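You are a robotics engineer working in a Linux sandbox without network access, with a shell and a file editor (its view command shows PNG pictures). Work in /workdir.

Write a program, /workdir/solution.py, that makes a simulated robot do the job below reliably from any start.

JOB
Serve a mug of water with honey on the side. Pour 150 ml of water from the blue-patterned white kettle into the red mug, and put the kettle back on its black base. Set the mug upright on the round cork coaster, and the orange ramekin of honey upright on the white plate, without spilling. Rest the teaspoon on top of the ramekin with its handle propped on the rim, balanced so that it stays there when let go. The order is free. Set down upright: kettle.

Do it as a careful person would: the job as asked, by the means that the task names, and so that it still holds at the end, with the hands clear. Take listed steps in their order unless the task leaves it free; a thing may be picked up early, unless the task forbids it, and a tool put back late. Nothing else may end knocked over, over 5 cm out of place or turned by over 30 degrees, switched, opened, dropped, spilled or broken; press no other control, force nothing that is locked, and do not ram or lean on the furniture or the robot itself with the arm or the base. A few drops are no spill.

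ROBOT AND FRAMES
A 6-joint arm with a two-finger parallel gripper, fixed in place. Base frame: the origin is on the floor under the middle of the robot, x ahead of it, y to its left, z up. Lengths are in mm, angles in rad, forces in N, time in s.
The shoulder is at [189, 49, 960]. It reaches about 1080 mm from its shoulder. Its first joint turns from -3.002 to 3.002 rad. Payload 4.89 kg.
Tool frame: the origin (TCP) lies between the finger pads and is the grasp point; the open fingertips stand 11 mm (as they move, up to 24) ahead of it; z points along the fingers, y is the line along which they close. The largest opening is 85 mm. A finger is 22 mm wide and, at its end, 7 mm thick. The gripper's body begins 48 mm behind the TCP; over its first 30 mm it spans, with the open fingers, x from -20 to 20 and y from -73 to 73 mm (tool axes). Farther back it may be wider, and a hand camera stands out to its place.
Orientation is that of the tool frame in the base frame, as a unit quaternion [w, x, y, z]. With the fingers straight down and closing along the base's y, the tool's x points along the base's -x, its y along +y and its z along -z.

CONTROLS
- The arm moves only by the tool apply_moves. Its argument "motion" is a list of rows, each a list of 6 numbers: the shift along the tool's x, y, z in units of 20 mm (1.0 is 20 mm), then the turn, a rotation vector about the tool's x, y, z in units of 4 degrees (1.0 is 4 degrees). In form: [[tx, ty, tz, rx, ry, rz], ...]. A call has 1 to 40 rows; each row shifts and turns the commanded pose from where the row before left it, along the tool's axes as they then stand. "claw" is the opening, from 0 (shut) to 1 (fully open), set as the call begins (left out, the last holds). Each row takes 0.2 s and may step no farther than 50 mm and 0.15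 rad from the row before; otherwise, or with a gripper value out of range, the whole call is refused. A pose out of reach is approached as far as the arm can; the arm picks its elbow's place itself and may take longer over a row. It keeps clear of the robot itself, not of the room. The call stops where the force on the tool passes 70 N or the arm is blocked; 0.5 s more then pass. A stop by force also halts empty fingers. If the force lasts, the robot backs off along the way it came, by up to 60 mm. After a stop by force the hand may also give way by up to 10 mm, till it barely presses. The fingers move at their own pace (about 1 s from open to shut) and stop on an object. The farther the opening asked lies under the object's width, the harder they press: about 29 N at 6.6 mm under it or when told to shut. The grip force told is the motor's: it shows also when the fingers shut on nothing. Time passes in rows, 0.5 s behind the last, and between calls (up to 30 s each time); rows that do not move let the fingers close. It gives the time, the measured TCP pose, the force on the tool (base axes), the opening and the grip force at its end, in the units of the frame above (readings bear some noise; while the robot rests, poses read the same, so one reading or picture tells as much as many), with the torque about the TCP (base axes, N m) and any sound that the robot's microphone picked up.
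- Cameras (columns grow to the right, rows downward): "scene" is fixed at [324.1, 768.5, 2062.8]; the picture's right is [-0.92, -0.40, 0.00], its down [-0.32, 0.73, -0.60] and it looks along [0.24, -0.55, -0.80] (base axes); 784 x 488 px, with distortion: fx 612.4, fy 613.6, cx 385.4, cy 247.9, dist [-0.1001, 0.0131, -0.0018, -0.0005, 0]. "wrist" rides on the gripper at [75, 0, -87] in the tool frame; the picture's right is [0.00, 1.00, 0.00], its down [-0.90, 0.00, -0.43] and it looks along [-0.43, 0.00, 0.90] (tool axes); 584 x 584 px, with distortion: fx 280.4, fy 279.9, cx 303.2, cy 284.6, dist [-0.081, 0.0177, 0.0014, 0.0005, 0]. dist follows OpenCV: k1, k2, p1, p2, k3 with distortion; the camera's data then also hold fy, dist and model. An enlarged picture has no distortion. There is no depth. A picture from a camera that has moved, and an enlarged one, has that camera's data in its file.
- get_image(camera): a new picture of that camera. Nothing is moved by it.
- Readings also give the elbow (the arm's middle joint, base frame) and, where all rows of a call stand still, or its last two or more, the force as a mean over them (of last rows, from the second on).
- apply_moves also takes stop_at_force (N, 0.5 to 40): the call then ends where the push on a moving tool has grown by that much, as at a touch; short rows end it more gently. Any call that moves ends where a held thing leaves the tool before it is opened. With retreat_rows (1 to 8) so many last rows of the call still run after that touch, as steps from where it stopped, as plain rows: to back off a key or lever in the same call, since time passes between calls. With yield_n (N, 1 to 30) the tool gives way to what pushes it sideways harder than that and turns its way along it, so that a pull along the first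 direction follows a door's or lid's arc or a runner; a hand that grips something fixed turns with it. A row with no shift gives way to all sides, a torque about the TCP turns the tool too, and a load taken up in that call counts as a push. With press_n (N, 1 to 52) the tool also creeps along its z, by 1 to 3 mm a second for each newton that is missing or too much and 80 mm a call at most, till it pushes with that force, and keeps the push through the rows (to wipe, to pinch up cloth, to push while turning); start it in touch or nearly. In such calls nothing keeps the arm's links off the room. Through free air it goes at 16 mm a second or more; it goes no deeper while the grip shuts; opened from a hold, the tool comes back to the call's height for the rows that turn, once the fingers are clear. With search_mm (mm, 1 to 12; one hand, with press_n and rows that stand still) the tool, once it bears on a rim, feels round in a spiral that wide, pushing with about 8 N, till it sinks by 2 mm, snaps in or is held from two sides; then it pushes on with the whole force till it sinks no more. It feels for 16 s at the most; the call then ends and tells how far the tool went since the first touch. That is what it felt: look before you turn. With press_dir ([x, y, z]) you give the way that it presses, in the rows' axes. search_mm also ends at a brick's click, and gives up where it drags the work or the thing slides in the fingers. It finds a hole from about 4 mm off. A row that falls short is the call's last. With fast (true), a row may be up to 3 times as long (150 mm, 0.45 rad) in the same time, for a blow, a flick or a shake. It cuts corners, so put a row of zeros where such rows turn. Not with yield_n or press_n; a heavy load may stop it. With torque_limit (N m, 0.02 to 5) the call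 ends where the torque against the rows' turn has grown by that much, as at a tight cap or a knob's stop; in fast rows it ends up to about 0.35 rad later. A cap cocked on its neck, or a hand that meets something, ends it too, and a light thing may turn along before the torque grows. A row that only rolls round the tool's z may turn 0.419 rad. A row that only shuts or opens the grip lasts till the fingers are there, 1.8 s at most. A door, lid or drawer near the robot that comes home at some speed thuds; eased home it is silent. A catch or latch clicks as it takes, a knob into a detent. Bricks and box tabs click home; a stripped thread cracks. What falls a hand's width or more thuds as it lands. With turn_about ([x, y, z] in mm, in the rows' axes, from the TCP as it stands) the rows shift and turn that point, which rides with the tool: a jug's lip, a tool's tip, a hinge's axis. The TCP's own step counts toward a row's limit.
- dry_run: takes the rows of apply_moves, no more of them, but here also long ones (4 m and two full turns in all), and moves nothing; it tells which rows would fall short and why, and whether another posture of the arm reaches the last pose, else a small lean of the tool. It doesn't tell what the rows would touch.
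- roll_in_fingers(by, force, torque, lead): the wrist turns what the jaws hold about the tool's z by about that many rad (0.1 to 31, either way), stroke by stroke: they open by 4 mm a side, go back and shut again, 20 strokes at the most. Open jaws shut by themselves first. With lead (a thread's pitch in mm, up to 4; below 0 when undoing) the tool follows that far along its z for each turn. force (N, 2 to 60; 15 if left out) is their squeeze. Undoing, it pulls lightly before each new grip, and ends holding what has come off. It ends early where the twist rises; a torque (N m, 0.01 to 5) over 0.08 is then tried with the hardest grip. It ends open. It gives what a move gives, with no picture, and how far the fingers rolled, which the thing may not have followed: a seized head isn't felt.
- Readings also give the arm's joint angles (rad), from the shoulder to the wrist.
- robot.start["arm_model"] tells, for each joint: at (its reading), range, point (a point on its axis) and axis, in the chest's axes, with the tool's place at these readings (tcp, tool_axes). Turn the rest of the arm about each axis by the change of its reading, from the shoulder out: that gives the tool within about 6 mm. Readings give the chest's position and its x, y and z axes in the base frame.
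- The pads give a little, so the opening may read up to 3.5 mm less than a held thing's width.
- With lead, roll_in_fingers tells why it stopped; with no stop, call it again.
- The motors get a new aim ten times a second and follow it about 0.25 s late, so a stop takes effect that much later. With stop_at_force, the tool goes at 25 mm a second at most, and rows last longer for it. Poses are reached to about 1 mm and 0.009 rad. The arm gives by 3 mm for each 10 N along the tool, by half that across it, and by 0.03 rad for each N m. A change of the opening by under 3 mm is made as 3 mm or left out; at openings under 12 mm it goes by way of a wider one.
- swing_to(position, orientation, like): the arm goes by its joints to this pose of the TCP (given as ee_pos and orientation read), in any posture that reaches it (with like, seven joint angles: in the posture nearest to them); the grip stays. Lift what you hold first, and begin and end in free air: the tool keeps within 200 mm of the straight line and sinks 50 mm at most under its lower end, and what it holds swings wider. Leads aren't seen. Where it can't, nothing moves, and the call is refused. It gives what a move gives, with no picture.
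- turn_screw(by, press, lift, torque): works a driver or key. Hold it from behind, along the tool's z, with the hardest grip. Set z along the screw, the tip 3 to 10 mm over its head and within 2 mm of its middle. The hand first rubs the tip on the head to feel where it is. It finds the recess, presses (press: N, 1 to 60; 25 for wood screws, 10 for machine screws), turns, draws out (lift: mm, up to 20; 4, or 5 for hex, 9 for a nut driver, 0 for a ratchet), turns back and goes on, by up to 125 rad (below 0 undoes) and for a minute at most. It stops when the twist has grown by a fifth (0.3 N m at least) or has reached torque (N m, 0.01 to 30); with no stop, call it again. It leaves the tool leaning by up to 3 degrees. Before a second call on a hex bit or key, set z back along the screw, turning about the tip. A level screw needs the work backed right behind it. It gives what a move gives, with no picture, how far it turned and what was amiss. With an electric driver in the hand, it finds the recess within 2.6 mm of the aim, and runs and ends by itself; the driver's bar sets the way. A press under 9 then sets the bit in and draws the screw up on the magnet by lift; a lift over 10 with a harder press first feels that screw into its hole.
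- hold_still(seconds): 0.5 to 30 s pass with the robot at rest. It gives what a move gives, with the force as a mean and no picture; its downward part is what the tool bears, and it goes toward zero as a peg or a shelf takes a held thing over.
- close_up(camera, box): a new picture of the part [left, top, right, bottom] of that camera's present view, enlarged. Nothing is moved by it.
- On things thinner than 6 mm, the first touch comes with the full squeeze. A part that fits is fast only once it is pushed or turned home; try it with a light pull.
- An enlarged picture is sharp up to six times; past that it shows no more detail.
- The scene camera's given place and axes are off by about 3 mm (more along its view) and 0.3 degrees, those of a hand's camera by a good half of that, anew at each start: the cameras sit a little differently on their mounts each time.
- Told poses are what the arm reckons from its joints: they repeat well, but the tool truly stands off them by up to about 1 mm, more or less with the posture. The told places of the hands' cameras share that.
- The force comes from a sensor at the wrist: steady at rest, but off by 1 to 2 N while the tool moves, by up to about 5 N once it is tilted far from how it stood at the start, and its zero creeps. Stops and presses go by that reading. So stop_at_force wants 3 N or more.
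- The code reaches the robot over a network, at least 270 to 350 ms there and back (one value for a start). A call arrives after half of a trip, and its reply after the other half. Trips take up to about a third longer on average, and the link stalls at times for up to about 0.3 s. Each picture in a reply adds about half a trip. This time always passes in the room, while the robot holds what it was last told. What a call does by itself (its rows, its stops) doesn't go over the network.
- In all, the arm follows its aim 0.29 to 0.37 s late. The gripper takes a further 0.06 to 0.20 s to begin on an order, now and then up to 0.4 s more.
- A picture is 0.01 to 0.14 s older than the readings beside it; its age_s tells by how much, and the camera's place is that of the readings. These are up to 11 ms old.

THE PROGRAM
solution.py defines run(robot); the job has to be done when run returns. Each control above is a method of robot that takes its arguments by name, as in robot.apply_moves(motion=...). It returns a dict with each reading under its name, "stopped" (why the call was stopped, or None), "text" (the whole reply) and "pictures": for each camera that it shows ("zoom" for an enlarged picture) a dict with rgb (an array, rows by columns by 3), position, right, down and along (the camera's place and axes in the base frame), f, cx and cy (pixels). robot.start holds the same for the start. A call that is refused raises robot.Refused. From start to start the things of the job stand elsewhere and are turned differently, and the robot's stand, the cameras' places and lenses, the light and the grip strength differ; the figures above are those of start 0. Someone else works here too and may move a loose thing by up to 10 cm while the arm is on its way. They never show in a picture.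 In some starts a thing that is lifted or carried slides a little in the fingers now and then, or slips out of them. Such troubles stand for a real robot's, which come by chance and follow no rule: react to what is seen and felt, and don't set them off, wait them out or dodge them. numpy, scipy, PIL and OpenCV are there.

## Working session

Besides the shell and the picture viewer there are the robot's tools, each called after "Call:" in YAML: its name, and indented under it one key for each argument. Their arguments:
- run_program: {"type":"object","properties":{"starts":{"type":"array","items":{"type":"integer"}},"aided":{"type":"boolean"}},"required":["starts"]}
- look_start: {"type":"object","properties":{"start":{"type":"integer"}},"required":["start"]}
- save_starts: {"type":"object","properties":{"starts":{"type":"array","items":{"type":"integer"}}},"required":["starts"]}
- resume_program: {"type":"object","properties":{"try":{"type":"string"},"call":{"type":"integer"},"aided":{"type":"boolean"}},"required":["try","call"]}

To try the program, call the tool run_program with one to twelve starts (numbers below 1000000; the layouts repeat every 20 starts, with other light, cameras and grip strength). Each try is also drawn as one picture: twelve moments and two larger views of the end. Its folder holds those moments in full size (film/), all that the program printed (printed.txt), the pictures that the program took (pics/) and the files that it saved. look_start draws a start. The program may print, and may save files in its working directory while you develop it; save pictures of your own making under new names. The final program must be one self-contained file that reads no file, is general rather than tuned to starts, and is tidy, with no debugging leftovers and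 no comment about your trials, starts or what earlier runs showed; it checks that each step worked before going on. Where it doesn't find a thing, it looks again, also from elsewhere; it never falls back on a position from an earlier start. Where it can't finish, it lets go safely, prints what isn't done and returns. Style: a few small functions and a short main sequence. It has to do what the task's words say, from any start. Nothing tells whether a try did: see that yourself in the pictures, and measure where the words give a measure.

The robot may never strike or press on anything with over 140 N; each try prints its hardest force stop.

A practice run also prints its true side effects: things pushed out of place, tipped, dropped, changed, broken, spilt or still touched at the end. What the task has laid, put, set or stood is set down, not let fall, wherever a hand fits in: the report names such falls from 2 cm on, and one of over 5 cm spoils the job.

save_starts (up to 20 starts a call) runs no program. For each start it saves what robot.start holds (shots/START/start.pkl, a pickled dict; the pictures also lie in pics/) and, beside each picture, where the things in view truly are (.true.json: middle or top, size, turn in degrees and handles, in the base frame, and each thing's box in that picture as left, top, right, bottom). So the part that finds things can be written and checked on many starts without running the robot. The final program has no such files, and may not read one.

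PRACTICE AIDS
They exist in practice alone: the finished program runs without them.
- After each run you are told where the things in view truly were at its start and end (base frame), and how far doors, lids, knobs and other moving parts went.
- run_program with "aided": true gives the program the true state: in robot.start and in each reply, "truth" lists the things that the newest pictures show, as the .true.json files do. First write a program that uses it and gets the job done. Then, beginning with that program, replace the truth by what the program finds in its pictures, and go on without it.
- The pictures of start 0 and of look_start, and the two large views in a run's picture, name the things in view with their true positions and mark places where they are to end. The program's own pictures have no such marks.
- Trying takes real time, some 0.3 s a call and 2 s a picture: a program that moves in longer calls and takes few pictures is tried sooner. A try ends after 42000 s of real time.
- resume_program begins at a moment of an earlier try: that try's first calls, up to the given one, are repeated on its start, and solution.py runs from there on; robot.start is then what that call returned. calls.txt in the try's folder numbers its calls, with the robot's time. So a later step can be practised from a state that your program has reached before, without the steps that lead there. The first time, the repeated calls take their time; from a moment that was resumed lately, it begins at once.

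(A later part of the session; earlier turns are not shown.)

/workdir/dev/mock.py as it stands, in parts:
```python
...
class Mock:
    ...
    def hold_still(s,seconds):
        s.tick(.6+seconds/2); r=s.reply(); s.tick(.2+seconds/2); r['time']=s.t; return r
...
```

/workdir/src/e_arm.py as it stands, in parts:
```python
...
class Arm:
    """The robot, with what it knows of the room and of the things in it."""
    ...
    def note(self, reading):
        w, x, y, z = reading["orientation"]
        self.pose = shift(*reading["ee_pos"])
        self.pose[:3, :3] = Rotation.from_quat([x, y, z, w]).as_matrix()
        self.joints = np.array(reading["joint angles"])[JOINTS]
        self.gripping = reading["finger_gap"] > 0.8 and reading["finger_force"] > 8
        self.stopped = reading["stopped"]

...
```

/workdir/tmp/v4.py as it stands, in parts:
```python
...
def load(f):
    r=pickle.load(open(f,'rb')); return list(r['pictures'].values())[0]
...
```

```bash
cd /workdir; cut -c1-170 runs/009_start0/printed.txt | head -90; cat dev/mock.py
```

```text
in 14.7 roll 47.87 pitch 0.1 [2.19, 1.95, -0.27] [-0.03, 0.02, -0.41] 41.4 0.0 []
      tilt 0.1/0 dyaw -0.2 {'phi': 47.7, 's': -117.8, 'z': 1004.7, 'd': -10.6, 'th': 0.1}
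shut 20.0 roll 48.90 pitch 0.3 [5.15, 3.74, 2.28] [-0.45, 0.48, -0.36] 24.4 28.9 []
      tilt 0.1/0 dyaw 0.3 {'phi': 48.9, 's': -115.7, 'z': 1005.8, 'd': -10.0, 'th': 0.1}
up12 25.4 roll 48.98 pitch -0.1 [3.52, 2.56, -11.6] [-0.57, 0.76, -0.43] 25.5 28.8 []
      tilt 3.6/4 dyaw -0.8 {'phi': 45.3, 's': -116.3, 'z': 1005.5, 'd': -10.1, 'th': 3.6}
up30 29.7 roll 47.01 pitch -0.2 [2.91, 2.01, -12.21] [-0.63, 0.94, -0.38] 28.5 28.7 []
      tilt 10.1/10 dyaw -0.0 {'phi': 36.9, 's': -114.0, 'z': 1004.8, 'd': -10.5, 'th': 10.1}
level 34.0 roll 36.89 pitch -0.2 [2.38, 1.56, -14.55] [-0.85, 1.29, -0.36] 33.7 28.5 []
      tilt 11.5/11 dyaw 1.2 {'phi': 25.4, 's': -111.1, 'z': 1002.0, 'd': -10.0, 'th': 11.5}
0 45.2 roll 25.41 pitch -0.2 [1.39, 2.25, -15.06] [-1.46, 0.27, -0.3] 35.5 28.7 []
      tilt 3.5/3 dyaw 3.8 {'phi': 21.9, 's': -110.7, 'z': 1001.0, 'd': -10.0, 'th': 3.5}
30 51.1 roll 51.17 pitch 0.4 [1.36, 2.51, -15.17] [-1.32, 0.26, -0.34] 35.5 28.8 []
      tilt 28.7/29 dyaw 1.5 {'phi': 22.5, 's': -110.7, 'z': 1001.3, 'd': -9.3, 'th': 28.7}
45 55.8 roll 67.31 pitch 0.1 [1.0, 2.06, -15.15] [-1.04, 0.21, -0.29] 35.5 28.7 []
      tilt 45.1/45 dyaw 1.5 {'phi': 22.3, 's': -110.6, 'z': 1001.1, 'd': -8.9, 'th': 45.1}
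55 60.0 roll 77.70 pitch -0.0 [1.31, 2.04, -14.99] [-0.87, 0.12, -0.3] 34.0 28.5 []
      tilt 53.9/54 dyaw 0.7 {'phi': 23.8, 's': -110.1, 'z': 1000.7, 'd': -9.6, 'th': 53.9}
60 64.0 roll 84.39 pitch -0.1 [1.05, 2.04, -15.29] [-0.8, 0.13, -0.3] 31.1 28.4 []
      tilt 57.6/58 dyaw -0.6 {'phi': 26.8, 's': -109.2, 'z': 999.7, 'd': -10.8, 'th': 57.6}
62 67.4 roll 88.78 pitch -0.0 [1.1, 2.12, -15.0] [-0.75, 0.11, -0.3] 29.2 29.1 []
62 69.2 roll 88.78 pitch -0.0 [1.11, 2.11, -14.99] [-0.74, 0.14, -0.3] 29.2 28.9 []
64 72.4 roll 90.88 pitch 0.2 [1.29, 2.43, -15.12] [-0.74, 0.09, -0.37] 28.1 29.1 []
      tilt 60.7/61 dyaw -0.4 {'phi': 30.2, 's': -109.3, 'z': 998.3, 'd': -11.2, 'th': 60.7}
64 74.7 roll 90.88 pitch 0.2 [1.28, 2.44, -15.16] [-0.74, 0.09, -0.37] 28.1 28.8 []
66 78.3 roll 96.28 pitch -0.1 [1.04, 2.46, -15.15] [-0.69, 0.1, -0.35] 25.9 28.9 []
66 80.2 roll 96.28 pitch -0.1 [1.05, 2.45, -15.12] [-0.7, 0.08, -0.34] 25.9 29.0 []
68 83.4 roll 98.23 pitch -0.0 [1.07, 2.21, -15.12] [-0.69, 0.1, -0.3] 25.2 28.7 []
      tilt 63.8/64 dyaw -2.0 {'phi': 34.5, 's': -108.4, 'z': 997.5, 'd': -12.2, 'th': 63.8}
68 85.7 roll 98.23 pitch -0.0 [1.08, 2.22, -15.15] [-0.69, 0.14, -0.29] 25.2 28.8 []
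70 89.3 roll 104.36 pitch -0.1 [1.09, 2.16, -15.19] [-0.64, 0.02, -0.3] 22.9 28.8 []
70 91.2 roll 104.36 pitch -0.1 [1.11, 2.17, -15.19] [-0.64, 0.06, -0.29] 22.9 28.5 []
72 94.4 roll 106.56 pitch 0.2 [1.15, 2.39, -15.37] [-0.58, 0.1, -0.32] 22.6 28.9 []
      tilt 68.6/68 dyaw -1.1 {'phi': 38.0, 's': -108.0, 'z': 996.1, 'd': -11.8, 'th': 68.6}
72 96.7 roll 106.56 pitch 0.2 [1.14, 2.4, -15.34] [-0.58, 0.08, -0.32] 22.6 29.0 []
74 100.6 roll 112.25 pitch 0.2 [1.06, 2.24, -14.97] [-0.47, 0.0, -0.34] 21.8 28.6 []
74 102.4 roll 112.25 pitch 0.2 [1.07, 2.25, -14.86] [-0.46, 0.03, -0.28] 21.8 29.2 []
74 104.8 roll 112.25 pitch 0.2 [1.03, 2.25, -14.77] [-0.46, 0.01, -0.3] 21.8 28.6 []
74 106.6 roll 112.25 pitch 0.2 [1.02, 2.24, -14.75] [-0.46, 0.02, -0.27] 21.8 28.8 []
76 109.5 roll 113.75 pitch -0.0 [1.03, 2.27, -14.67] [-0.43, 0.03, -0.29] 21.8 28.6 []
      tilt 74.8/75 dyaw -0.3 {'phi': 38.9, 's': -108.2, 'z': 995.9, 'd': -11.1, 'th': 74.8}
76 111.8 roll 113.75 pitch -0.0 [1.05, 2.24, -14.63] [-0.42, 0.0, -0.33] 21.8 28.5 []
78 115.0 roll 116.82 pitch 0.1 [1.11, 2.35, -14.23] [-0.35, 0.05, -0.28] 21.5 28.3 []
78 116.9 roll 116.82 pitch 0.1 [1.08, 2.31, -14.08] [-0.34, 0.02, -0.3] 21.5 28.8 []
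78 119.2 roll 116.82 pitch 0.1 [1.04, 2.28, -13.98] [-0.34, 0.04, -0.29] 21.5 29.2 []
60 124.7 roll 99.11 pitch 0.2 [1.06, 2.64, -13.78] [-0.72, 0.12, -0.35] 21.5 28.9 []
      tilt 59.6/60 dyaw -0.9 {'phi': 39.5, 's': -108.4, 'z': 996.4, 'd': -11.1, 'th': 59.6}
45 129.5 roll 84.12 pitch 0.2 [0.94, 2.49, -13.62] [-0.98, 0.15, -0.34] 21.8 28.8 []
      tilt 46.2/46 dyaw 0.1 {'phi': 37.9, 's': -108.2, 'z': 995.3, 'd': -10.9, 'th': 46.2}
30 134.2 roll 67.66 pitch -0.2 [1.22, 2.22, -13.45] [-0.98, 0.17, -0.24] 27.8 29.1 []
      tilt 44.5/44 dyaw 0.5 {'phi': 23.2, 's': -105.4, 'z': 994.1, 'd': -10.9, 'th': 44.5}
0 141.0 roll 23.12 pitch -0.0 [1.25, 2.27, -13.59] [-1.25, 0.3, -0.28] 31.8 29.0 []
      tilt 9.5/10 dyaw 1.4 {'phi': 13.6, 's': -104.2, 'z': 993.6, 'd': -11.2, 'th': 9.5}
"""Kinematic stand-in for the robot, with perfect sight, to test the planner and the logic."""
import sys,pickle,time,glob,types
sys.path.insert(0,'/workdir/tmp')
from lay import layout
S=types.ModuleType('S'); exec(''.join(open(f).read() for f in sorted(glob.glob('/workdir/src/*.py'))),S.__dict__)
import numpy as np
from scipy.spatial.transform import Rotation
np.set_printoptions(suppress=True,precision=1,linewidth=200)
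shift,spin,inv,norm=S.shift,S.spin,S.inv,S.norm
class Refused(Exception): pass
class Mock:
    Refused=Refused
    def __init__(s,i,moves=None):
        s.start=pickle.load(open(f'/workdir/shots/{i}/start.pkl','rb')); s.k=S.Arm(s); s.pose=s.k.pose; s.q=s.k.joints
        s.T={k:shift(*c)@spin('z',y) for k,(c,y) in layout(i).items()}; s.T['base']=S.raised(s.T['kettle'],-16)
        for k,d in (moves or {}).items(): s.T[k]=shift(*d,0)@s.T[k]
        s.t=0; s.gap=85; s.held=None; s.ml=0; s.pics=0; s.calls=0; s.onset=73
    def reply(s,stopped=None):
        x,y,z,w=Rotation.from_matrix(s.pose[:3,:3]).as_quat(); s.calls+=1
        return {'orientation':[w,x,y,z],'ee_pos':s.pose[:3,3],'joint angles':np.insert(s.q,2,0),'finger_gap':s.gap,'finger_force':29*(s.gap<10 or bool(s.held)),'stopped':stopped,'time':s.t,'mean force':[0,0,-15+s.ml/102]}
    def tick(s,dt):
        s.t+=dt
        if s.held=='kettle':
            s.ml+=max(0,25*(S.tilt_of(s.T['kettle'])-s.onset)-s.ml)*(1-np.exp(-dt/4))
    def floor(s,n):
        z=915
        for k,r in (('coaster',48),('plate',50),('base',20),('ramekin',30)):
            if k!=n and S.apart(s.T[k],s.T[n])<r and (k!='ramekin' or n=='spoon'): z=max(z,s.T[k][2,3]+S.SEAT[k])
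        return z
    def apply_moves(s,motion,claw=None,stop_at_force=None):
        assert len(motion)<=40
        if claw is not None:
            s.gap=claw*85
            if claw>0: s.held=None
            else:
                n=min(('mug','ramekin','spoon','kettle'),key=lambda n:abs(norm((inv(s.T[n])@s.pose)[:3,3])-{'mug':97,'ramekin':66,'spoon':30,'kettle':132}[n]))
                s.held=n; s.inh=inv(s.pose)@s.T[n]; s.gap=35 if n=='kettle' else 4
        s.tick(.3)
        for r in motion:
            assert norm(r[:3])*20<=50 and np.radians(norm(r[3:])*4)<=.15
            d=shift(*np.array(r[:3])*20); d[:3,:3]=Rotation.from_rotvec(np.array(r[3:])*4,degrees=True).as_matrix()
            s.pose=s.pose@d; q=s.k.solve(s.pose,s.q)
            if q is None: print('   MOCK: near a limit',s.q,s.pose[:3,3]); return s.reply('limit')
            s.q=q; s.tick(max(.2,norm(r[:3])*20/25) if stop_at_force else .2)
            if s.held: s.T[s.held]=s.pose@s.inh
            if s.held=='kettle' and 'slip' in sys.argv:
                roll=S.tilt_of(s.T['kettle']); s.phi=getattr(s,'phi',0)
                want=np.clip((roll-50)*.85,0,17)
                if want>s.phi: s.inh=spin('z',want-s.phi)@s.inh; s.phi=want
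            if stop_at_force and ((s.held and s.T[s.held][2,3]<s.floor(s.held)) or s.pose[2,3]<938.5): s.tick(.5); return s.reply('touch')
        s.tick(.5); return s.reply()
    def swing_to(s,position,orientation,like):
        s.q=np.array(like)[S.JOINTS]; s.pose=s.k.links(s.q)[0]; s.tick(3.5); return s.reply()
    def hold_still(s,seconds):
        s.tick(.6+seconds/2); r=s.reply(); s.tick(.2+seconds/2); r['time']=s.t; return r
def go(i,moves=None,verbose=False):
    m=Mock(i,moves); log=[]
    def look(arm,*a,**k): m.pics+=1; m.tick(.4)
    S.Arm.look=look; S.Arm.enlarge=look
    S.scene_guess=lambda v,n: shift(*m.T[n][:2,3]+[9,-8],915)
    def spot(v,n,near,reach):
        if np.abs((m.T[n]-near)[:2,3]).max()>reach: return None
        return shift(*m.T[n][:2,3],near[2,3])@spin('z',S.bearing(m.T[n][:,0]) if n in('mug','spoon') else 0)
    S.spot=spot; S.spot_kettle=lambda arm:m.T['kettle']; S.best_kettle=lambda v,g:m.T['kettle']; S.water_in=lambda v,p:m.ml
    def travel(arm,options,touching=None,**k):
        options=list(options); t0=time.time(); risks={}
        def risk(a,route,then,t): r=RISK(a,route,then,t); risks[id(route[-1]),len(route),round(route[0][2,3])]=r; return r
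        S.Arm.risk=risk; mv=[]
        def move(a,*p,**kw): mv.append(p); S.Arm.move=MOVE; return MOVE(a,*p,**kw)
        S.Arm.move=move
        try: out=TRAVEL(arm,options,touching,**k)
        finally: S.Arm.move=MOVE
        p=mv[0]; rank=[j for j,o in enumerate(options) if o[0] is out[0]][0]; r=risks[id(p[-1]),len(p),round(p[0][2,3])]
        f=sys._getframe(1); who=f.f_code.co_name+':'+str(f.f_locals.get('name',arm.held))
        log.append((who,rank,len(p),r,time.time()-t0))
        if verbose: print('  %6.1f %-22s rank %d route %d (z %.0f) risk %.1f  to %s  q %s  %.1fs'%(m.t,who,rank,len(p),p[0][2,3],r,out[0][:3,3],np.round(arm.joints,2),time.time()-t0))
        return out
    S.Arm.travel=travel
    S.run(m)
    print(i,'time %.0f calls %d pics %d ml %.0f plan %.0fs'%(m.t,m.calls,m.pics,m.ml,sum(l[4] for l in log)),' '.join('%s[r%d,%d,%.0f]'%l[:4] for l in log if l[3]>7.5 or l[2]>1))
TRAVEL,RISK,MOVE=S.Arm.travel,S.Arm.risk,S.Arm.move
if __name__=='__main__':
    ids=[int(a) for a in sys.argv[1:] if a.isdigit()]
    for i in ids or range(20): go(i,verbose='v' in sys.argv)
```

```bash
cd /workdir; ls runs/008_start6; head -40 runs/008_start6/calls.txt | cut -c1-220; for s in 0 6 8 9; do echo == $s; tail -n +23 runs/008_start$s/printed.txt | cut -c1-190; done; cat dev/base.py | head -80
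```

```text
calls.txt
film
film.png
h0.pkl
h1.pkl
h2.pkl
h3.pkl
h4.pkl
pics
printed.txt
solution.py
1 1.4 s apply_moves
2 4.8 s swing_to
3 9.1 s apply_moves
4 11.1 s apply_moves
5 12.9 s hold_still
6 17.1 s apply_moves
7 19.0 s hold_still
8 19.3 s get_image
9 22.7 s apply_moves
10 28.0 s apply_moves
11 29.9 s hold_still
12 30.3 s get_image
13 34.9 s apply_moves
14 37.8 s hold_still
15 38.1 s get_image
16 41.1 s apply_moves
17 43.0 s hold_still
18 43.3 s close_up
19 45.3 s hold_still
20 47.2 s hold_still
21 49.0 s hold_still
22 50.9 s hold_still
23 52.8 s hold_still
24 53.1 s close_up
25 54.5 s apply_moves
26 56.4 s hold_still
27 58.2 s hold_still
28 60.1 s hold_still
29 61.2 s apply_moves
30 63.0 s hold_still
31 64.9 s hold_still
32 66.8 s hold_still
33 67.9 s apply_moves
34 69.7 s hold_still
35 71.6 s hold_still
36 73.4 s hold_still
37 74.6 s apply_moves
38 76.4 s hold_still
39 78.3 s hold_still
40 80.1 s hold_still
== 0
46 80.8 roll 78.45 pitch -3.0 [1.01, 1.97, -14.94] [-0.86, 0.07, -0.23] 51.1 10.9 []
47 83.8 roll 79.26 pitch -3.1 [0.94, 2.2, -15.07] [-0.84, 0.07, -0.33] 51.1 10.9 []
47 85.6 roll 79.26 pitch -3.1 [0.94, 2.21, -15.09] [-0.84, 0.08, -0.28] 51.1 10.0 []
47 87.5 roll 79.10 pitch -3.1 [0.97, 2.17, -15.11] [-0.84, 0.06, -0.23] 51.1 10.0 []
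48 90.5 roll 80.97 pitch -3.0 [1.05, 2.41, -15.16] [-0.79, 0.05, -0.29] 51.1 10.1 []
48 92.3 roll 80.97 pitch -3.0 [1.02, 2.4, -15.17] [-0.79, 0.06, -0.32] 51.1 11.1 []
48 94.1 roll 80.97 pitch -3.0 [1.01, 2.41, -15.15] [-0.79, 0.07, -0.38] 51.1 10.7 []
49 97.2 roll 81.63 pitch -3.0 [1.12, 2.38, -14.94] [-0.78, 0.08, -0.31] 51.1 10.6 []
49 99.0 roll 81.64 pitch -3.0 [1.18, 2.37, -14.94] [-0.78, 0.12, -0.33] 51.1 10.3 []
49 100.8 roll 81.64 pitch -3.0 [1.14, 2.34, -14.92] [-0.78, 0.08, -0.33] 51.1 10.6 []
50 103.8 roll 82.22 pitch -3.2 [1.04, 2.37, -15.27] [-0.76, 0.02, -0.35] 51.1 9.7 []
50 105.7 roll 82.22 pitch -3.2 [1.04, 2.38, -15.32] [-0.76, 0.01, -0.36] 51.1 10.0 []
50 107.5 roll 82.23 pitch -3.2 [1.01, 2.4, -15.3] [-0.75, 0.04, -0.35] 51.1 9.4 []
51 110.5 roll 83.64 pitch -2.7 [0.97, 2.12, -15.38] [-0.73, -0.09, -0.29] 50.7 8.8 []
51 112.4 roll 83.64 pitch -2.7 [1.0, 2.09, -15.37] [-0.71, 0.03, -0.27] 50.7 9.5 []
51 114.2 roll 83.64 pitch -2.7 [1.03, 2.12, -15.39] [-0.71, 0.0, -0.24] 50.7 9.2 []
52 117.2 roll 84.41 pitch -3.2 [0.89, 2.29, -15.4] [-0.72, 0.0, -0.27] 50.7 9.1 []
52 119.0 roll 84.41 pitch -3.2 [0.86, 2.28, -15.38] [-0.72, 0.02, -0.28] 50.7 8.8 []
52 120.9 roll 84.41 pitch -3.2 [0.86, 2.27, -15.44] [-0.72, 0.02, -0.31] 50.7 9.1 []
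53 123.9 roll 85.83 pitch -2.6 [1.08, 2.4, -15.01] [-0.68, 0.01, -0.35] 50.3 8.6 []
53 125.7 roll 85.83 pitch -2.6 [1.01, 2.36, -15.02] [-0.67, 0.03, -0.39] 50.3 8.2 []
53 127.5 roll 85.83 pitch -2.6 [1.02, 2.35, -15.01] [-0.68, 0.02, -0.37] 50.3 8.3 []
54 131.7 roll 86.37 pitch -3.2 [1.0, 2.33, -15.15] [-0.62, 0.0, -0.33] 52.5 0.9 []
54 133.5 roll 86.37 pitch -3.2 [1.01, 2.3, -15.13] [-0.61, 0.01, -0.29] 52.5 1.0 []
54 135.3 roll 86.37 pitch -3.2 [1.02, 2.24, -15.13] [-0.61, 0.0, -0.29] 52.5 1.2 []
55 138.3 roll 87.09 pitch -3.0 [0.82, 2.22, -15.15] [-0.59, 0.02, -0.3] 52.5 1.3 []
55 140.2 roll 87.09 pitch -3.0 [0.83, 2.22, -15.17] [-0.57, 0.09, -0.28] 52.5 0.8 []
55 142.0 roll 87.09 pitch -3.0 [0.81, 2.21, -15.17] [-0.58, 0.0, -0.26] 52.5 1.2 []
56 145.0 roll 88.64 pitch -3.0 [0.93, 2.13, -15.15] [-0.54, 0.09, -0.26] 52.5 1.5 []
56 146.8 roll 88.72 pitch -3.0 [0.97, 2.17, -15.14] [-0.55, 0.02, -0.25] 52.5 1.0 []
56 148.7 roll 88.72 pitch -3.0 [0.97, 2.2, -15.11] [-0.55, 0.04, -0.23] 52.5 1.0 []
57 151.7 roll 89.60 pitch -2.8 [1.36, 1.99, -15.12] [-0.52, 0.03, -0.31] 52.5 1.2 []
57 153.5 roll 89.60 pitch -2.8 [1.32, 2.0, -15.13] [-0.51, 0.04, -0.26] 52.5 1.4 []
57 155.3 roll 89.60 pitch -2.8 [1.32, 2.02, -15.11] [-0.51, 0.06, -0.32] 52.5 1.4 []
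58 158.4 roll 90.43 pitch -3.0 [0.87, 1.97, -14.99] [-0.5, 0.02, -0.23] 52.5 1.6 []
58 160.2 roll 90.43 pitch -3.0 [0.84, 1.97, -14.99] [-0.51, 0.03, -0.3] 52.5 1.3 []
58 162.0 roll 90.43 pitch -3.0 [0.84, 1.97, -14.98] [-0.5, 0.02, -0.24] 52.5 1.1 []
59 165.1 roll 91.72 pitch -2.9 [1.1, 2.1, -15.05] [-0.47, -0.01, -0.29] 52.5 0.9 []
59 166.9 roll 91.72 pitch -2.9 [1.12, 2.12, -15.05] [-0.47, -0.02, -0.29] 52.5 1.3 []
59 168.7 roll 91.72 pitch -2.9 [1.12, 2.13, -15.06] [-0.47, 0.05, -0.31] 52.5 0.8 []
60 171.8 roll 92.40 pitch -3.2 [1.14, 2.24, -15.02] [-0.45, -0.01, -0.32] 52.5 1.4 []
60 173.6 roll 92.40 pitch -3.2 [1.11, 2.25, -15.02] [-0.45, -0.01, -0.26] 52.5 1.1 []
60 175.4 roll 92.40 pitch -3.2 [1.08, 2.25, -14.99] [-0.45, 0.04, -0.32] 52.5 1.6 []
61 178.5 roll 93.60 pitch -3.1 [0.72, 1.98, -15.01] [-0.42, 0.01, -0.25] 52.2 0.3 []
61 180.3 roll 93.60 pitch -3.1 [0.75, 1.98, -14.99] [-0.41, 0.06, -0.22] 52.2 0.6 []
61 182.1 roll 93.60 pitch -3.1 [0.81, 2.0, -15.04] [-0.41, 0.05, -0.28] 52.2 0.3 []
62 185.1 roll 94.54 pitch -2.6 [1.21, 2.07, -15.25] [-0.41, -0.04, -0.35] 52.2 0.8 []
62 186.9 roll 94.54 pitch -2.6 [1.21, 2.09, -15.25] [-0.41, -0.01, -0.33] 52.2 0.3 []
62 188.8 roll 94.54 pitch -2.6 [1.22, 2.06, -15.28] [-0.41, -0.05, -0.26] 52.2 0.3 []
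63 191.8 roll 95.42 pitch -3.4 [1.13, 2.13, -14.88] [-0.39, 0.09, -0.33] 52.2 0.8 []
63 193.6 roll 95.42 pitch -3.4 [1.09, 2.14, -14.89] [-0.41, 0.03, -0.28] 52.2 1.1 []
63 195.4 roll 95.42 pitch -3.4 [1.1, 2.17, -14.91] [-0.4, 0.02, -0.29] 52.2 0.2 []
64 198.5 roll 96.67 pitch -2.7 [1.02, 2.17, -14.97] [-0.41, 0.04, -0.27] 52.2 0.5 []
64 200.3 roll 96.67 pitch -2.7 [1.02, 2.21, -15.0] [-0.4, 0.06, -0.29] 52.2 0.6 []
64 202.2 roll 96.67 pitch -2.7 [0.99, 2.26, -14.97] [-0.39, 0.08, -0.24] 52.2 0.9 []
65 205.2 roll 97.59 pitch -3.1 [0.79, 2.27, -14.96] [-0.4, 0.01, -0.28] 52.2 1.4 []
65 207.0 roll 97.59 pitch -3.1 [0.84, 2.27, -14.99] [-0.4, -0.01, -0.27] 52.2 0.6 []
65 208.8 roll 97.59 pitch -3.1 [0.84, 2.29, -15.0] [-0.4, -0.02, -0.27] 52.2 0.6 []
66 211.9 roll 98.27 pitch -3.3 [1.21, 2.21, -15.11] [-0.4, 0.01, -0.26] 52.2 1.0 []
66 213.7 roll 98.27 pitch -3.3 [1.24, 2.25, -15.1] [-0.41, 0.0, -0.26] 52.2 0.9 []
66 215.5 roll 98.27 pitch -3.3 [1.25, 2.18, -15.08] [-0.41, -0.01, -0.32] 52.2 0.8 []
66 217.3 roll 98.27 pitch -3.3 [1.26, 2.25, -15.08] [-0.4, 0.03, -0.3] 52.2 1.1 []
      tilt 62.1/62 dyaw -1.3 {'phi': 36.2, 's': -122.1, 'z': 1031.5, 'd': -7.7}
30 224.4 roll 67.33 pitch -2.9 [1.02, 2.9, -14.74] [-1.08, 0.15, -0.42] 52.9 2.4 []
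      tilt 36.4/36 dyaw -1.1 {'phi': 30.9, 's': -120.0, 'z': 1030.9, 'd': -8.4}
== 6
42 76.4 roll 74.99 pitch -2.8 [-0.01, -1.45, -14.05] [-0.75, 0.42, 0.26] 51.6 9.8 []
42 78.3 roll 74.99 pitch -2.8 [0.04, -1.47, -14.04] [-0.74, 0.42, 0.27] 51.6 10.0 []
42 80.1 roll 74.99 pitch -2.8 [0.05, -1.48, -14.04] [-0.74, 0.42, 0.28] 51.6 10.1 []
43 83.1 roll 76.07 pitch -2.9 [-0.23, -1.43, -13.81] [-0.68, 0.43, 0.23] 51.6 10.2 []
43 85.0 roll 76.07 pitch -2.9 [-0.28, -1.44, -13.77] [-0.68, 0.44, 0.26] 51.6 9.8 []
43 86.8 roll 76.07 pitch -2.9 [-0.28, -1.43, -13.81] [-0.68, 0.44, 0.25] 51.6 10.6 []
44 89.8 roll 76.71 pitch -3.0 [-0.62, -1.48, -13.8] [-0.67, 0.47, 0.33] 51.6 9.8 []
44 91.6 roll 76.72 pitch -3.0 [-0.59, -1.49, -13.81] [-0.67, 0.47, 0.31] 51.6 10.3 []
44 93.5 roll 76.72 pitch -3.0 [-0.61, -1.53, -13.8] [-0.68, 0.47, 0.3] 51.6 10.4 []
45 96.5 roll 77.81 pitch -3.2 [-0.28, -1.05, -13.88] [-0.68, 0.42, 0.2] 51.6 10.0 []
45 98.3 roll 77.81 pitch -3.2 [-0.28, -1.02, -13.9] [-0.68, 0.43, 0.22] 51.6 10.3 []
45 100.2 roll 77.81 pitch -3.2 [-0.28, -1.01, -13.89] [-0.69, 0.39, 0.24] 51.6 9.8 []
46 103.1 roll 78.94 pitch -3.0 [-0.65, -1.84, -13.52] [-0.62, 0.46, 0.33] 51.6 9.6 []
46 105.0 roll 79.02 pitch -3.0 [-0.66, -1.85, -13.52] [-0.63, 0.48, 0.34] 51.6 9.2 []
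46 106.8 roll 79.02 pitch -3.0 [-0.65, -1.87, -13.51] [-0.63, 0.46, 0.34] 51.6 9.8 []
47 109.8 roll 79.84 pitch -3.1 [-0.1, -1.51, -13.97] [-0.62, 0.39, 0.28] 51.3 9.2 []
47 111.7 roll 79.84 pitch -3.1 [-0.13, -1.47, -13.95] [-0.63, 0.41, 0.26] 51.3 9.8 []
47 113.5 roll 79.84 pitch -3.1 [-0.13, -1.48, -13.93] [-0.63, 0.39, 0.24] 51.3 8.9 []
48 116.5 roll 80.81 pitch -2.9 [0.16, -1.34, -13.93] [-0.62, 0.35, 0.25] 51.3 9.0 []
48 118.4 roll 80.81 pitch -2.9 [0.17, -1.36, -13.93] [-0.61, 0.39, 0.24] 51.3 9.3 []
48 120.2 roll 80.81 pitch -2.9 [0.17, -1.35, -13.92] [-0.61, 0.37, 0.27] 51.3 8.8 []
49 123.2 roll 81.71 pitch -3.0 [-0.64, -1.22, -13.79] [-0.57, 0.4, 0.27] 51.3 8.9 []
49 125.0 roll 81.71 pitch -3.0 [-0.62, -1.22, -13.77] [-0.56, 0.46, 0.21] 51.3 8.3 []
49 126.9 roll 81.71 pitch -3.0 [-0.66, -1.19, -13.75] [-0.56, 0.45, 0.25] 50.8 8.2 []
50 129.8 roll 83.18 pitch -3.0 [-0.35, -1.24, -14.01] [-0.53, 0.34, 0.27] 50.8 8.1 []
50 131.7 roll 83.18 pitch -3.0 [-0.32, -1.26, -14.0] [-0.55, 0.34, 0.26] 50.8 7.8 []
50 133.6 roll 83.18 pitch -3.0 [-0.33, -1.23, -13.96] [-0.54, 0.36, 0.27] 50.8 7.8 []
51 136.5 roll 83.49 pitch -2.9 [-0.43, -1.2, -13.95] [-0.52, 0.36, 0.27] 50.8 8.0 []
51 138.4 roll 83.49 pitch -2.9 [-0.4, -1.17, -13.96] [-0.54, 0.34, 0.24] 50.8 7.7 []
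51 140.2 roll 83.50 pitch -2.9 [-0.42, -1.19, -13.95] [-0.52, 0.37, 0.27] 50.8 7.4 []
52 143.5 roll 84.79 pitch -2.8 [-0.34, -1.31, -12.75] [-0.49, 0.32, 0.24] 53.1 0.6 []
52 145.4 roll 84.95 pitch -2.8 [-0.5, -1.45, -14.11] [-0.45, 0.3, 0.28] 53.1 1.1 []
52 147.2 roll 84.95 pitch -2.8 [-0.49, -1.43, -14.11] [-0.46, 0.31, 0.29] 53.1 0.8 []
53 150.2 roll 85.55 pitch -2.9 [-0.02, -0.8, -13.82] [-0.41, 0.35, 0.13] 53.1 0.6 []
53 152.0 roll 85.55 pitch -2.9 [-0.01, -0.79, -13.82] [-0.42, 0.32, 0.14] 53.1 0.9 []
53 153.9 roll 85.55 pitch -2.9 [0.02, -0.81, -13.85] [-0.41, 0.34, 0.2] 53.1 0.9 []
54 156.9 roll 86.70 pitch -3.2 [-0.29, -1.26, -14.04] [-0.4, 0.29, 0.25] 53.1 0.7 []
54 158.7 roll 86.77 pitch -3.2 [-0.28, -1.33, -14.04] [-0.4, 0.28, 0.27] 53.1 1.2 []
54 160.6 roll 86.70 pitch -3.2 [-0.26, -1.29, -14.04] [-0.4, 0.29, 0.27] 53.1 0.4 []
55 163.6 roll 87.64 pitch -2.8 [-0.72, -1.24, -14.36] [-0.39, 0.23, 0.23] 53.1 1.1 []
55 165.4 roll 87.64 pitch -2.8 [-0.72, -1.26, -14.34] [-0.39, 0.25, 0.22] 53.1 1.2 []
55 167.3 roll 87.64 pitch -2.8 [-0.75, -1.3, -14.33] [-0.39, 0.22, 0.28] 53.1 0.8 []
56 170.2 roll 88.89 pitch -3.0 [-0.26, -1.48, -13.81] [-0.35, 0.29, 0.31] 53.1 1.4 []
56 172.1 roll 88.89 pitch -3.0 [-0.28, -1.47, -13.81] [-0.33, 0.3, 0.31] 53.1 0.4 []
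56 173.9 roll 88.89 pitch -3.0 [-0.25, -1.49, -13.78] [-0.34, 0.32, 0.29] 53.1 0.5 []
57 176.9 roll 89.61 pitch -3.0 [-0.04, -1.37, -14.19] [-0.33, 0.25, 0.23] 53.1 1.1 []
57 178.8 roll 89.69 pitch -3.0 [-0.05, -1.4, -14.17] [-0.32, 0.26, 0.22] 53.1 0.6 []
57 180.6 roll 89.61 pitch -3.0 [-0.02, -1.42, -14.21] [-0.33, 0.27, 0.23] 53.1 0.6 []
58 183.6 roll 90.90 pitch -2.9 [0.02, -1.87, -13.94] [-0.28, 0.27, 0.33] 52.8 0.4 []
58 185.5 roll 90.90 pitch -2.9 [0.01, -1.86, -13.93] [-0.29, 0.26, 0.31] 52.8 0.3 []
58 187.3 roll 90.90 pitch -2.9 [0.02, -1.86, -13.94] [-0.28, 0.28, 0.3] 52.8 0.4 []
59 190.3 roll 91.87 pitch -2.8 [-0.42, -1.33, -14.2] [-0.3, 0.2, 0.27] 52.8 0.0 []
59 192.2 roll 91.87 pitch -2.8 [-0.4, -1.31, -14.18] [-0.29, 0.23, 0.28] 52.8 0.5 []
59 194.0 roll 91.87 pitch -2.8 [-0.42, -1.3, -14.22] [-0.29, 0.24, 0.24] 52.8 0.3 []
60 197.0 roll 92.88 pitch -3.2 [-1.0, -1.63, -14.06] [-0.26, 0.24, 0.32] 52.8 0.4 []
60 198.8 roll 92.80 pitch -3.2 [-0.98, -1.6, -14.1] [-0.25, 0.24, 0.32] 52.8 0.2 []
60 200.7 roll 92.88 pitch -3.2 [-1.01, -1.63, -14.1] [-0.25, 0.26, 0.35] 52.8 0.0 []
61 203.7 roll 93.76 pitch -2.9 [-0.28, -1.48, -13.89] [-0.29, 0.25, 0.29] 52.8 0.9 []
61 205.5 roll 93.84 pitch -2.9 [-0.29, -1.43, -13.88] [-0.29, 0.22, 0.3] 52.8 0.0 []
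61 207.3 roll 93.76 pitch -2.9 [-0.32, -1.43, -13.88] [-0.29, 0.24, 0.23] 52.8 0.1 []
62 210.3 roll 94.93 pitch -3.2 [-0.07, -1.69, -14.37] [-0.29, 0.23, 0.29] 52.8 0.2 []
62 212.2 roll 94.93 pitch -3.2 [-0.1, -1.69, -14.38] [-0.3, 0.18, 0.29] 52.8 0.3 []
62 214.0 roll 94.93 pitch -3.2 [-0.11, -1.67, -14.38] [-0.29, 0.2, 0.3] 52.8 0.2 []
63 217.0 roll 96.03 pitch -3.0 [-0.06, -1.4, -13.77] [-0.25, 0.3, 0.24] 53.1 0.5 []
63 218.9 roll 96.03 pitch -3.0 [-0.04, -1.41, -13.74] [-0.24, 0.32, 0.26] 53.1 0.8 []
63 220.7 roll 96.03 pitch -3.0 [-0.03, -1.4, -13.71] [-0.24, 0.33, 0.23] 52.8 0.6 []
64 223.7 roll 97.01 pitch -2.8 [-0.09, -1.42, -14.61] [-0.28, 0.16, 0.29] 53.1 0.7 []
64 225.5 roll 97.01 pitch -2.8 [-0.08, -1.39, -14.61] [-0.28, 0.17, 0.29] 53.1 0.6 []
64 227.4 roll 97.01 pitch -2.8 [-0.06, -1.38, -14.64] [-0.28, 0.15, 0.27] 53.1 0.4 []
65 230.4 roll 97.68 pitch -3.0 [-0.02, -1.72, -13.73] [-0.27, 0.25, 0.3] 53.1 0.8 []
65 232.2 roll 97.68 pitch -3.0 [-0.03, -1.72, -13.74] [-0.26, 0.3, 0.32] 53.1 0.8 []
65 234.1 roll 97.68 pitch -3.0 [0.0, -1.74, -13.74] [-0.26, 0.32, 0.37] 53.1 0.4 []
66 237.0 roll 99.06 pitch -3.0 [-0.2, -1.33, -14.3] [-0.31, 0.22, 0.25] 53.1 1.0 []
66 238.9 roll 99.06 pitch -3.0 [-0.19, -1.32, -14.31] [-0.31, 0.17, 0.29] 53.1 0.9 []
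66 240.7 roll 99.06 pitch -2.9 [-0.19, -1.33, -14.31] [-0.31, 0.19, 0.26] 53.1 0.6 []
66 242.6 roll 99.06 pitch -3.0 [-0.21, -1.31, -14.32] [-0.3, 0.22, 0.26] 53.1 0.9 []
      tilt 63.4/63 dyaw 9.6 {'phi': 35.6, 's': -123.2, 'z': 1028.2, 'd': -3.1}
30 250.4 roll 64.72 pitch -2.7 [-0.17, -1.15, -0.44] [0.13, 0.13, 0.24] 52.5 0.0 []
      tilt 62.1/75 dyaw -2.7 {'phi': 2.6, 's': -130.9, 'z': 1075.7, 'd': -110.4}
== 8
62 84.8 roll 93.37 pitch -3.0 [3.01, -0.8, -15.27] [-0.39, 0.09, -0.06] 52.4 0.7 []
64 88.0 roll 95.39 pitch -3.1 [2.65, -0.86, -15.91] [-0.38, -0.04, -0.04] 52.4 0.7 []
64 90.5 roll 95.39 pitch -3.1 [2.67, -0.88, -15.89] [-0.38, -0.03, -0.05] 52.4 0.9 []
64 92.3 roll 95.39 pitch -3.1 [2.69, -0.83, -15.9] [-0.38, -0.01, -0.04] 52.4 0.7 []
64 94.2 roll 95.39 pitch -3.1 [2.7, -0.78, -15.88] [-0.38, -0.03, -0.06] 52.4 0.5 []
64 96.1 roll 95.39 pitch -3.1 [2.67, -0.79, -15.9] [-0.37, -0.02, -0.05] 52.4 0.3 []
64 98.0 roll 95.39 pitch -3.1 [2.68, -0.8, -15.89] [-0.37, -0.02, -0.09] 52.4 1.0 []
65 101.7 roll 96.46 pitch -3.0 [2.99, -0.5, -15.33] [-0.38, 0.03, -0.08] 52.4 0.8 []
65 103.5 roll 96.46 pitch -3.0 [2.98, -0.48, -15.32] [-0.37, 0.06, -0.1] 52.4 0.7 []
65 105.4 roll 96.46 pitch -3.0 [2.99, -0.45, -15.36] [-0.36, 0.08, -0.1] 52.4 0.2 []
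66 108.4 roll 97.11 pitch -3.1 [2.86, -0.76, -15.3] [-0.37, 0.08, -0.08] 52.4 0.7 []
66 110.4 roll 97.11 pitch -3.1 [2.89, -0.68, -15.33] [-0.38, 0.07, -0.09] 52.4 0.8 []
66 112.3 roll 97.11 pitch -3.1 [2.85, -0.71, -15.35] [-0.37, 0.07, -0.06] 52.4 0.9 []
66 114.1 roll 97.11 pitch -3.1 [2.89, -0.75, -15.36] [-0.37, 0.05, -0.06] 52.4 0.5 []
      tilt 62.3/62 dyaw -2.8 {'phi': 34.8, 's': -121.0, 'z': 1031.0, 'd': -9.3}
30 121.3 roll 66.15 pitch -2.8 [2.88, -0.18, -15.2] [-1.12, 0.19, -0.13] 52.8 2.3 []
      tilt 35.1/35 dyaw -1.4 {'phi': 31.1, 's': -119.4, 'z': 1030.7, 'd': -8.9}
== 9
62 82.7 roll 96.46 pitch -3.0 [-0.34, -2.67, -17.89] [-0.49, -0.25, 0.34] 52.4 0.8 []
64 85.9 roll 98.79 pitch -2.7 [0.03, -2.65, -17.92] [-0.49, -0.3, 0.35] 52.4 0.8 []
64 88.2 roll 98.79 pitch -2.7 [0.02, -2.68, -17.9] [-0.48, -0.28, 0.39] 52.4 1.0 []
64 90.1 roll 98.79 pitch -2.7 [0.05, -2.61, -17.91] [-0.49, -0.26, 0.37] 52.4 1.3 []
64 91.9 roll 98.79 pitch -2.7 [0.05, -2.64, -17.95] [-0.48, -0.3, 0.38] 52.4 1.0 []
64 93.8 roll 98.79 pitch -2.7 [0.1, -2.61, -17.98] [-0.49, -0.27, 0.36] 52.4 1.2 []
64 95.6 roll 98.79 pitch -2.7 [0.08, -2.68, -17.95] [-0.48, -0.25, 0.37] 52.4 0.9 []
65 99.1 roll 99.55 pitch -3.1 [-0.1, -2.48, -17.96] [-0.5, -0.25, 0.31] 52.4 1.0 []
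65 101.0 roll 99.55 pitch -3.1 [-0.09, -2.45, -17.95] [-0.49, -0.25, 0.3] 52.4 1.3 []
65 102.8 roll 99.55 pitch -3.1 [-0.05, -2.44, -17.95] [-0.51, -0.29, 0.32] 52.4 1.6 []
66 105.8 roll 100.79 pitch -3.1 [0.25, -1.94, -17.74] [-0.48, -0.16, 0.29] 52.4 1.4 []
66 107.7 roll 100.79 pitch -3.1 [0.41, -2.06, -17.45] [-0.48, -0.2, 0.26] 52.4 1.4 []
66 109.5 roll 100.79 pitch -3.1 [0.36, -2.06, -17.46] [-0.48, -0.18, 0.28] 52.4 1.6 []
66 111.3 roll 100.79 pitch -3.1 [0.41, -2.09, -17.43] [-0.47, -0.18, 0.32] 52.4 1.0 []
      tilt 59.7/60 dyaw -2.3 {'phi': 41.1, 's': -122.7, 'z': 1037.2, 'd': -9.6}
30 118.5 roll 72.20 pitch -2.9 [-0.05, -2.02, -17.15] [-1.09, -0.05, 0.29] 53.3 3.1 []
      tilt 38.7/38 dyaw -0.5 {'phi': 33.5, 's': -119.5, 'z': 1035.7, 'd': -9.0}
import numpy as np, cv2, pickle, time
from scipy.spatial.transform import Rotation as Rot

def unit(v):
    v = np.asarray(v, float); return v / np.linalg.norm(v)

def pose_of(r):
    w, x, y, z = r["orientation"]
    return np.array(r["ee_pos"], float), Rot.from_quat([x, y, z, w]).as_matrix()

def frame(z, x):
    z = unit(z); x = np.asarray(x, float); x = unit(x - z * (x @ z))
    return np.column_stack([x, np.cross(z, x), z])

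def heading(a):
    return np.array([np.cos(a), np.sin(a), 0.0])

def down(a):
    return frame([0, 0, -1], -heading(a))

def project(pic, P):
    P = np.asarray(P, float)
    d = P - pic["position"]
    z = d @ pic["along"]; x = d @ pic["right"] / z; y = d @ pic["down"] / z
    k1, k2, p1, p2, k3 = pic.get("dist", np.zeros(5))
    r2 = x*x + y*y; g = 1 + k1*r2 + k2*r2*r2 + k3*r2**3
    xd = x*g + 2*p1*x*y + p2*(r2 + 2*x*x); yd = y*g + p1*(r2 + 2*y*y) + 2*p2*x*y
    return np.stack([pic["cx"] + pic["f"]*xd, pic["cy"] + pic.get("fy", pic["f"])*yd], -1)

def rays(pic, uv):
    uv = np.asarray(uv, float).reshape(-1, 1, 2)
    K = np.array([[pic["f"], 0, pic["cx"]], [0, pic.get("fy", pic["f"]), pic["cy"]], [0, 0, 1]])
    n = cv2.undistortPoints(uv, K, np.array(pic.get("dist", np.zeros(5)), float)).reshape(-1, 2)
    return n[:, :1]*pic["right"] + n[:, 1:]*pic["down"] + pic["along"]

def on_plane(pic, uv, z):
    d = rays(pic, uv)
    return pic["position"] + d * ((z - pic["position"][2]) / d[:, 2:])

class Arm:
    def __init__(s, robot):
        s.robot = robot; s.last = robot.start; s.p, s.R = pose_of(s.last); s.n = 0
    def rows(s, poses, step, turn):
        out = []; p, R = s.p, s.R
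        for q, Q in poses:
            rv = Rot.from_matrix(R.T @ Q).as_rotvec()
            n = max(1, int(np.ceil(max(np.linalg.norm(q - p) / step, np.linalg.norm(rv) / turn))))
            dR = Rot.from_rotvec(rv / n).as_matrix(); dp = (q - p) / n
            for _ in range(n):
                out.append([*(R.T @ dp / 20), *(np.degrees(rv / n) / 4)]); R = R @ dR
            p, R = q, Q
        return [[float(v) for v in r] for r in out]
    def path(s, poses, step=40, turn=0.12, rest=0, **kw):
        poses = [(np.array(q, float), Q) for q, Q in poses]
        rows = s.rows(poses, step, turn) + [[0.0]*6]*rest
        for i in range(0, len(rows), 40):
            s.last = s.robot.apply_moves(motion=rows[i:i+40], **kw)
            if s.last["stopped"]: break
        s.p, s.R = pose_of(s.last)
        return s.last
    def go(s, p=None, R=None, **kw):
        return s.path([(s.p if p is None else p, s.R if R is None else R)], **kw)
    def claw(s, mm, n=6):
        s.last = s.robot.apply_moves(motion=[[0.0]*6]*n, claw=float(np.clip(mm/85, 0, 1)))
        return s.last
    def pic(s, cam="wrist", tag=None):
        r = s.robot.get_image(camera=cam); pic = r["pictures"][cam]
        if tag: pickle.dump(r, open(f"{tag}.pkl", "wb"))
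        return pic
    def zoom(s, cam, box, tag=None):
        r = s.robot.close_up(camera=cam, box=[int(b) for b in box]); pic = r["pictures"]["zoom"]
        if tag: pickle.dump(r, open(f"{tag}.pkl", "wb"))
        return pic

def truth(r):
    t = r["truth"]
    if isinstance(t, dict): t = t["things"]
    return {x["name"]: x for x in t}

CAM = np.array([75, 0, -87.0])
```

View /workdir/runs/008_start6/film.png

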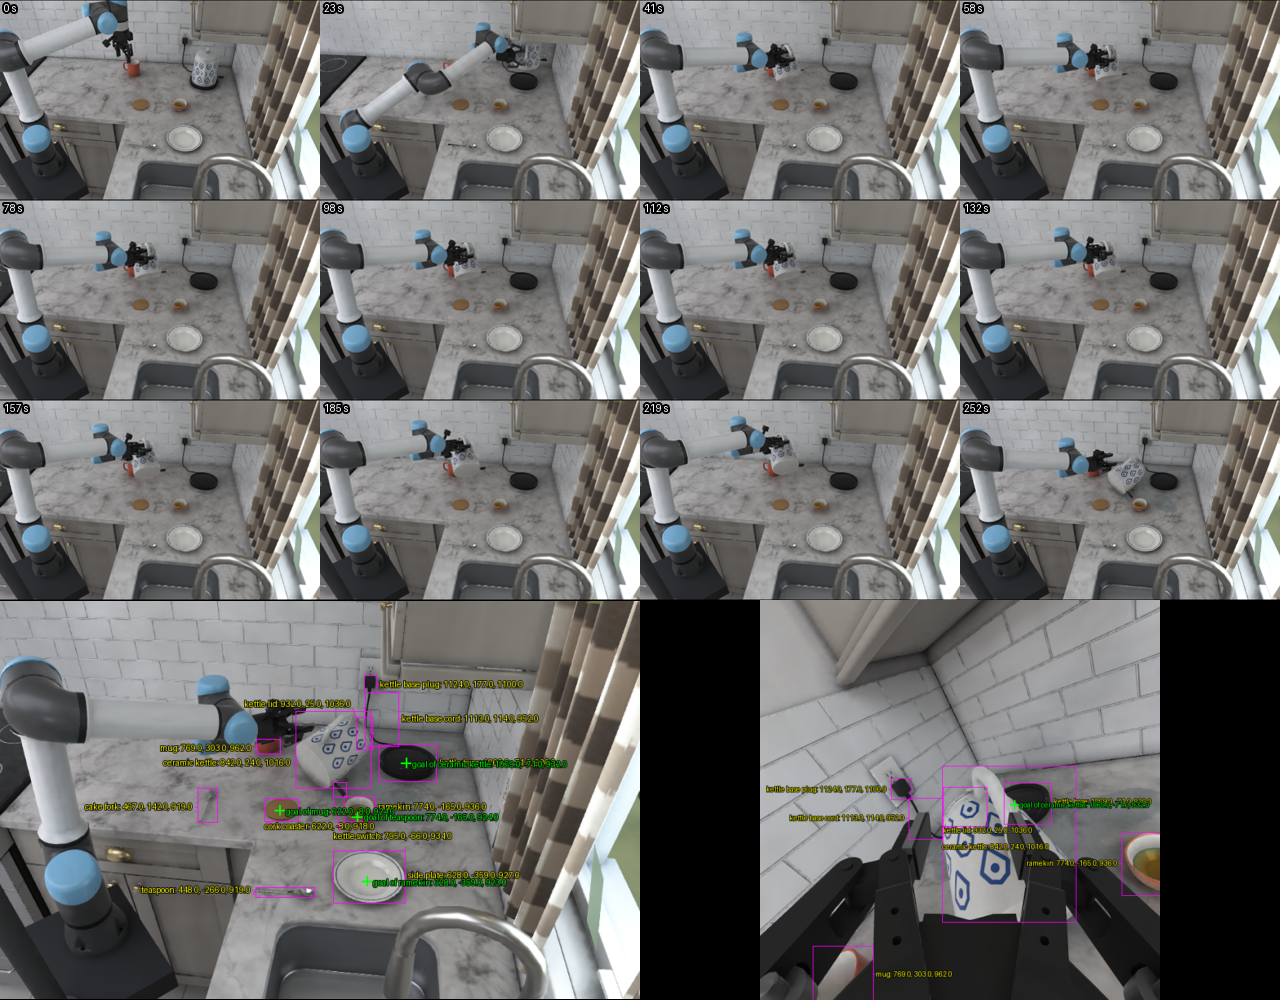

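```bash
cd /workdir; cat > dev/state.py <<'EOF'
"""python3 dev/state.py run call > dev/_state.py : the Arm's state after that call, as source."""
import sys,pickle,base64
L=pickle.load(open(f'/workdir/{sys.argv[1]}/log.pkl','rb')); s=L['states'][int(sys.argv[2])]
import numpy as np
def lit(v):
    if isinstance(v,np.ndarray): return 'np.array(%r)'%v.tolist()
    if isinstance(v,dict): return '{'+', '.join('%r: %s'%(k,lit(x)) for k,x in v.items())+'}'
    if isinstance(v,np.generic): return repr(v.item())
    return repr(v)
print('''def _restore(robot):
    arm = Arm.__new__(Arm); arm.__dict__.update(%s); arm.robot = robot; arm.note(robot.hold_still(seconds=0.5)); return arm'''%lit(s))
EOF
python3 dev/state.py runs/010_start0 51 > dev/_state.py; cut -c1-300 dev/_state.py; sed -n 48,56p runs/010_start0/calls.txt
cat > tmp/gp.py <<'EOF'
import numpy as np, cv2, sys
H=np.array([(-70,155),(-94,160),(-109,155),(-123,133),(-127,107),(-122,84),(-113,64),(-97,53),(-79,45)],float)
P=np.concatenate([np.linspace(a,b,30) for a,b in zip(H,H[1:])])
def clear(x,z,phi,gap,th=8):
    y=np.array([np.sin(np.radians(phi)),np.cos(np.radians(phi))]); xx=np.array([y[1],-y[0]])
    q=np.c_[(P-[x,z])@xx,(P-[x,z])@y]; out=[]
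    for s in (1,-1):
        lo=np.array([-11,min(s*gap/2,s*(gap/2+th))]); hi=np.array([11,max(s*gap/2,s*(gap/2+th))])
        d=np.linalg.norm(q-np.clip(q,lo,hi),axis=1); out.append((d.min()-7.75,P[d.argmin()]))
    c=np.array([x,z])+y*(gap/2+th)+xx*11
    return out,-c[0]-(81.1-.075*c[1])
if __name__=='__main__':
  for z in (90,100,110,120):
    for phi in (30,35,40,45,50,60,75,90):
        best=None
        for x in np.arange(-135,-100,.25):
            for g in np.arange(14,70,.25):
                if best and g>=best[0]: break
                if int(g*4)%4==0 and int(x*4)%2==0:
                    o,b=clear(x,z,phi,g)
                    if min(o[0][0],o[1][0])>=0: best=(g,x,o,b); break
        if best: g,x,o,b=best; print(z,phi,'gap',g,'x',x,'contacts',o[0][1].round(),o[1][1].round(),'body',round(b))
EOF
python3 tmp/gp.py
```

```text
def _restore(robot):
    arm = Arm.__new__(Arm); arm.__dict__.update({'pose': np.array([[-0.6588002086176682, -0.3561447295064114, 0.6626788187124454, 888.1], [-0.5858719479175202, -0.3097073158059856, -0.7488894706026933, -45.2], [0.4719495161229087, -0.8816134698273709, -0.00461996215307821, 1000.4], [0.0, 0.0, 0.0, 1
48 90.4 s apply_moves
49 93.9 s swing_to
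50 98.0 s apply_moves
51 98.3 s get_image
52 100.0 s apply_moves
53 102.8 s apply_moves
54 105.0 s apply_moves
55 109.3 s apply_moves
56 109.7 s get_image
90 30 gap 47.0 x -120.0 contacts [-125.  117.] [-115.   67.] body 22
90 35 gap 41.0 x -120.5 contacts [-126.  114.] [-116.   70.] body 22
90 40 gap 36.0 x -121.5 contacts [-126.  112.] [-117.   73.] body 23
90 45 gap 31.0 x -122.0 contacts [-127.  110.] [-118.   74.] body 24
90 50 gap 28.0 x -122.5 contacts [-127.  109.] [-118.   76.] body 25
90 60 gap 22.0 x -122.5 contacts [-126.  103.] [-120.   78.] body 26
90 75 gap 17.0 x -123.0 contacts [-120.   78.] [-122.   84.] body 29
90 90 gap 23.0 x -122.5 contacts [-118.   76.] [-126.  103.] body 28
100 30 gap 57.0 x -119.5 contacts [-118.  141.] [-117.   73.] body 20
100 35 gap 49.0 x -121.0 contacts [-124.  128.] [-119.   77.] body 21
100 40 gap 43.0 x -122.0 contacts [-124.  125.] [-120.   80.] body 22
100 45 gap 38.0 x -122.5 contacts [-125.  122.] [-121.   82.] body 23
100 50 gap 35.0 x -123.5 contacts [-125.  120.] [-122.   84.] body 24
100 60 gap 28.0 x -124.0 contacts [-125.  118.] [-122.   86.] body 26
100 75 gap 14.0 x -101.5 contacts [-125.  117.] [-127.  105.] body 10
100 90 gap 20.0 x -125.0 contacts [-123.   87.] [-127.  107.] body 33
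110 30 gap 14.0 x -101.0 contacts [-124.  124.] [-126.  101.] body 12
110 35 gap 14.0 x -100.5 contacts [-124.  125.] [-126.  102.] body 10
110 40 gap 14.0 x -100.5 contacts [-124.  126.] [-126.  104.] body 10
110 45 gap 14.0 x -100.5 contacts [-124.  126.] [-127.  105.] body 9
110 50 gap 40.0 x -123.0 contacts [-122.  135.] [-123.   90.] body 22
110 60 gap 32.0 x -124.0 contacts [-124.  129.] [-124.   94.] body 25
110 75 gap 23.0 x -124.5 contacts [-124.  125.] [-125.   98.] body 30
110 90 gap 14.0 x -102.0 contacts [-124.  126.] [-125.  122.] body 13
120 30 gap 14.0 x -101.0 contacts [-115.  146.] [-126.  114.] body 12
120 60 gap 41.0 x -121.5 contacts [-116.  144.] [-126.  102.] body 20
120 75 gap 29.0 x -124.0 contacts [-120.  138.] [-127.  107.] body 27
120 90 gap 20.0 x -125.0 contacts [-122.  135.] [-127.  108.] body 34
```

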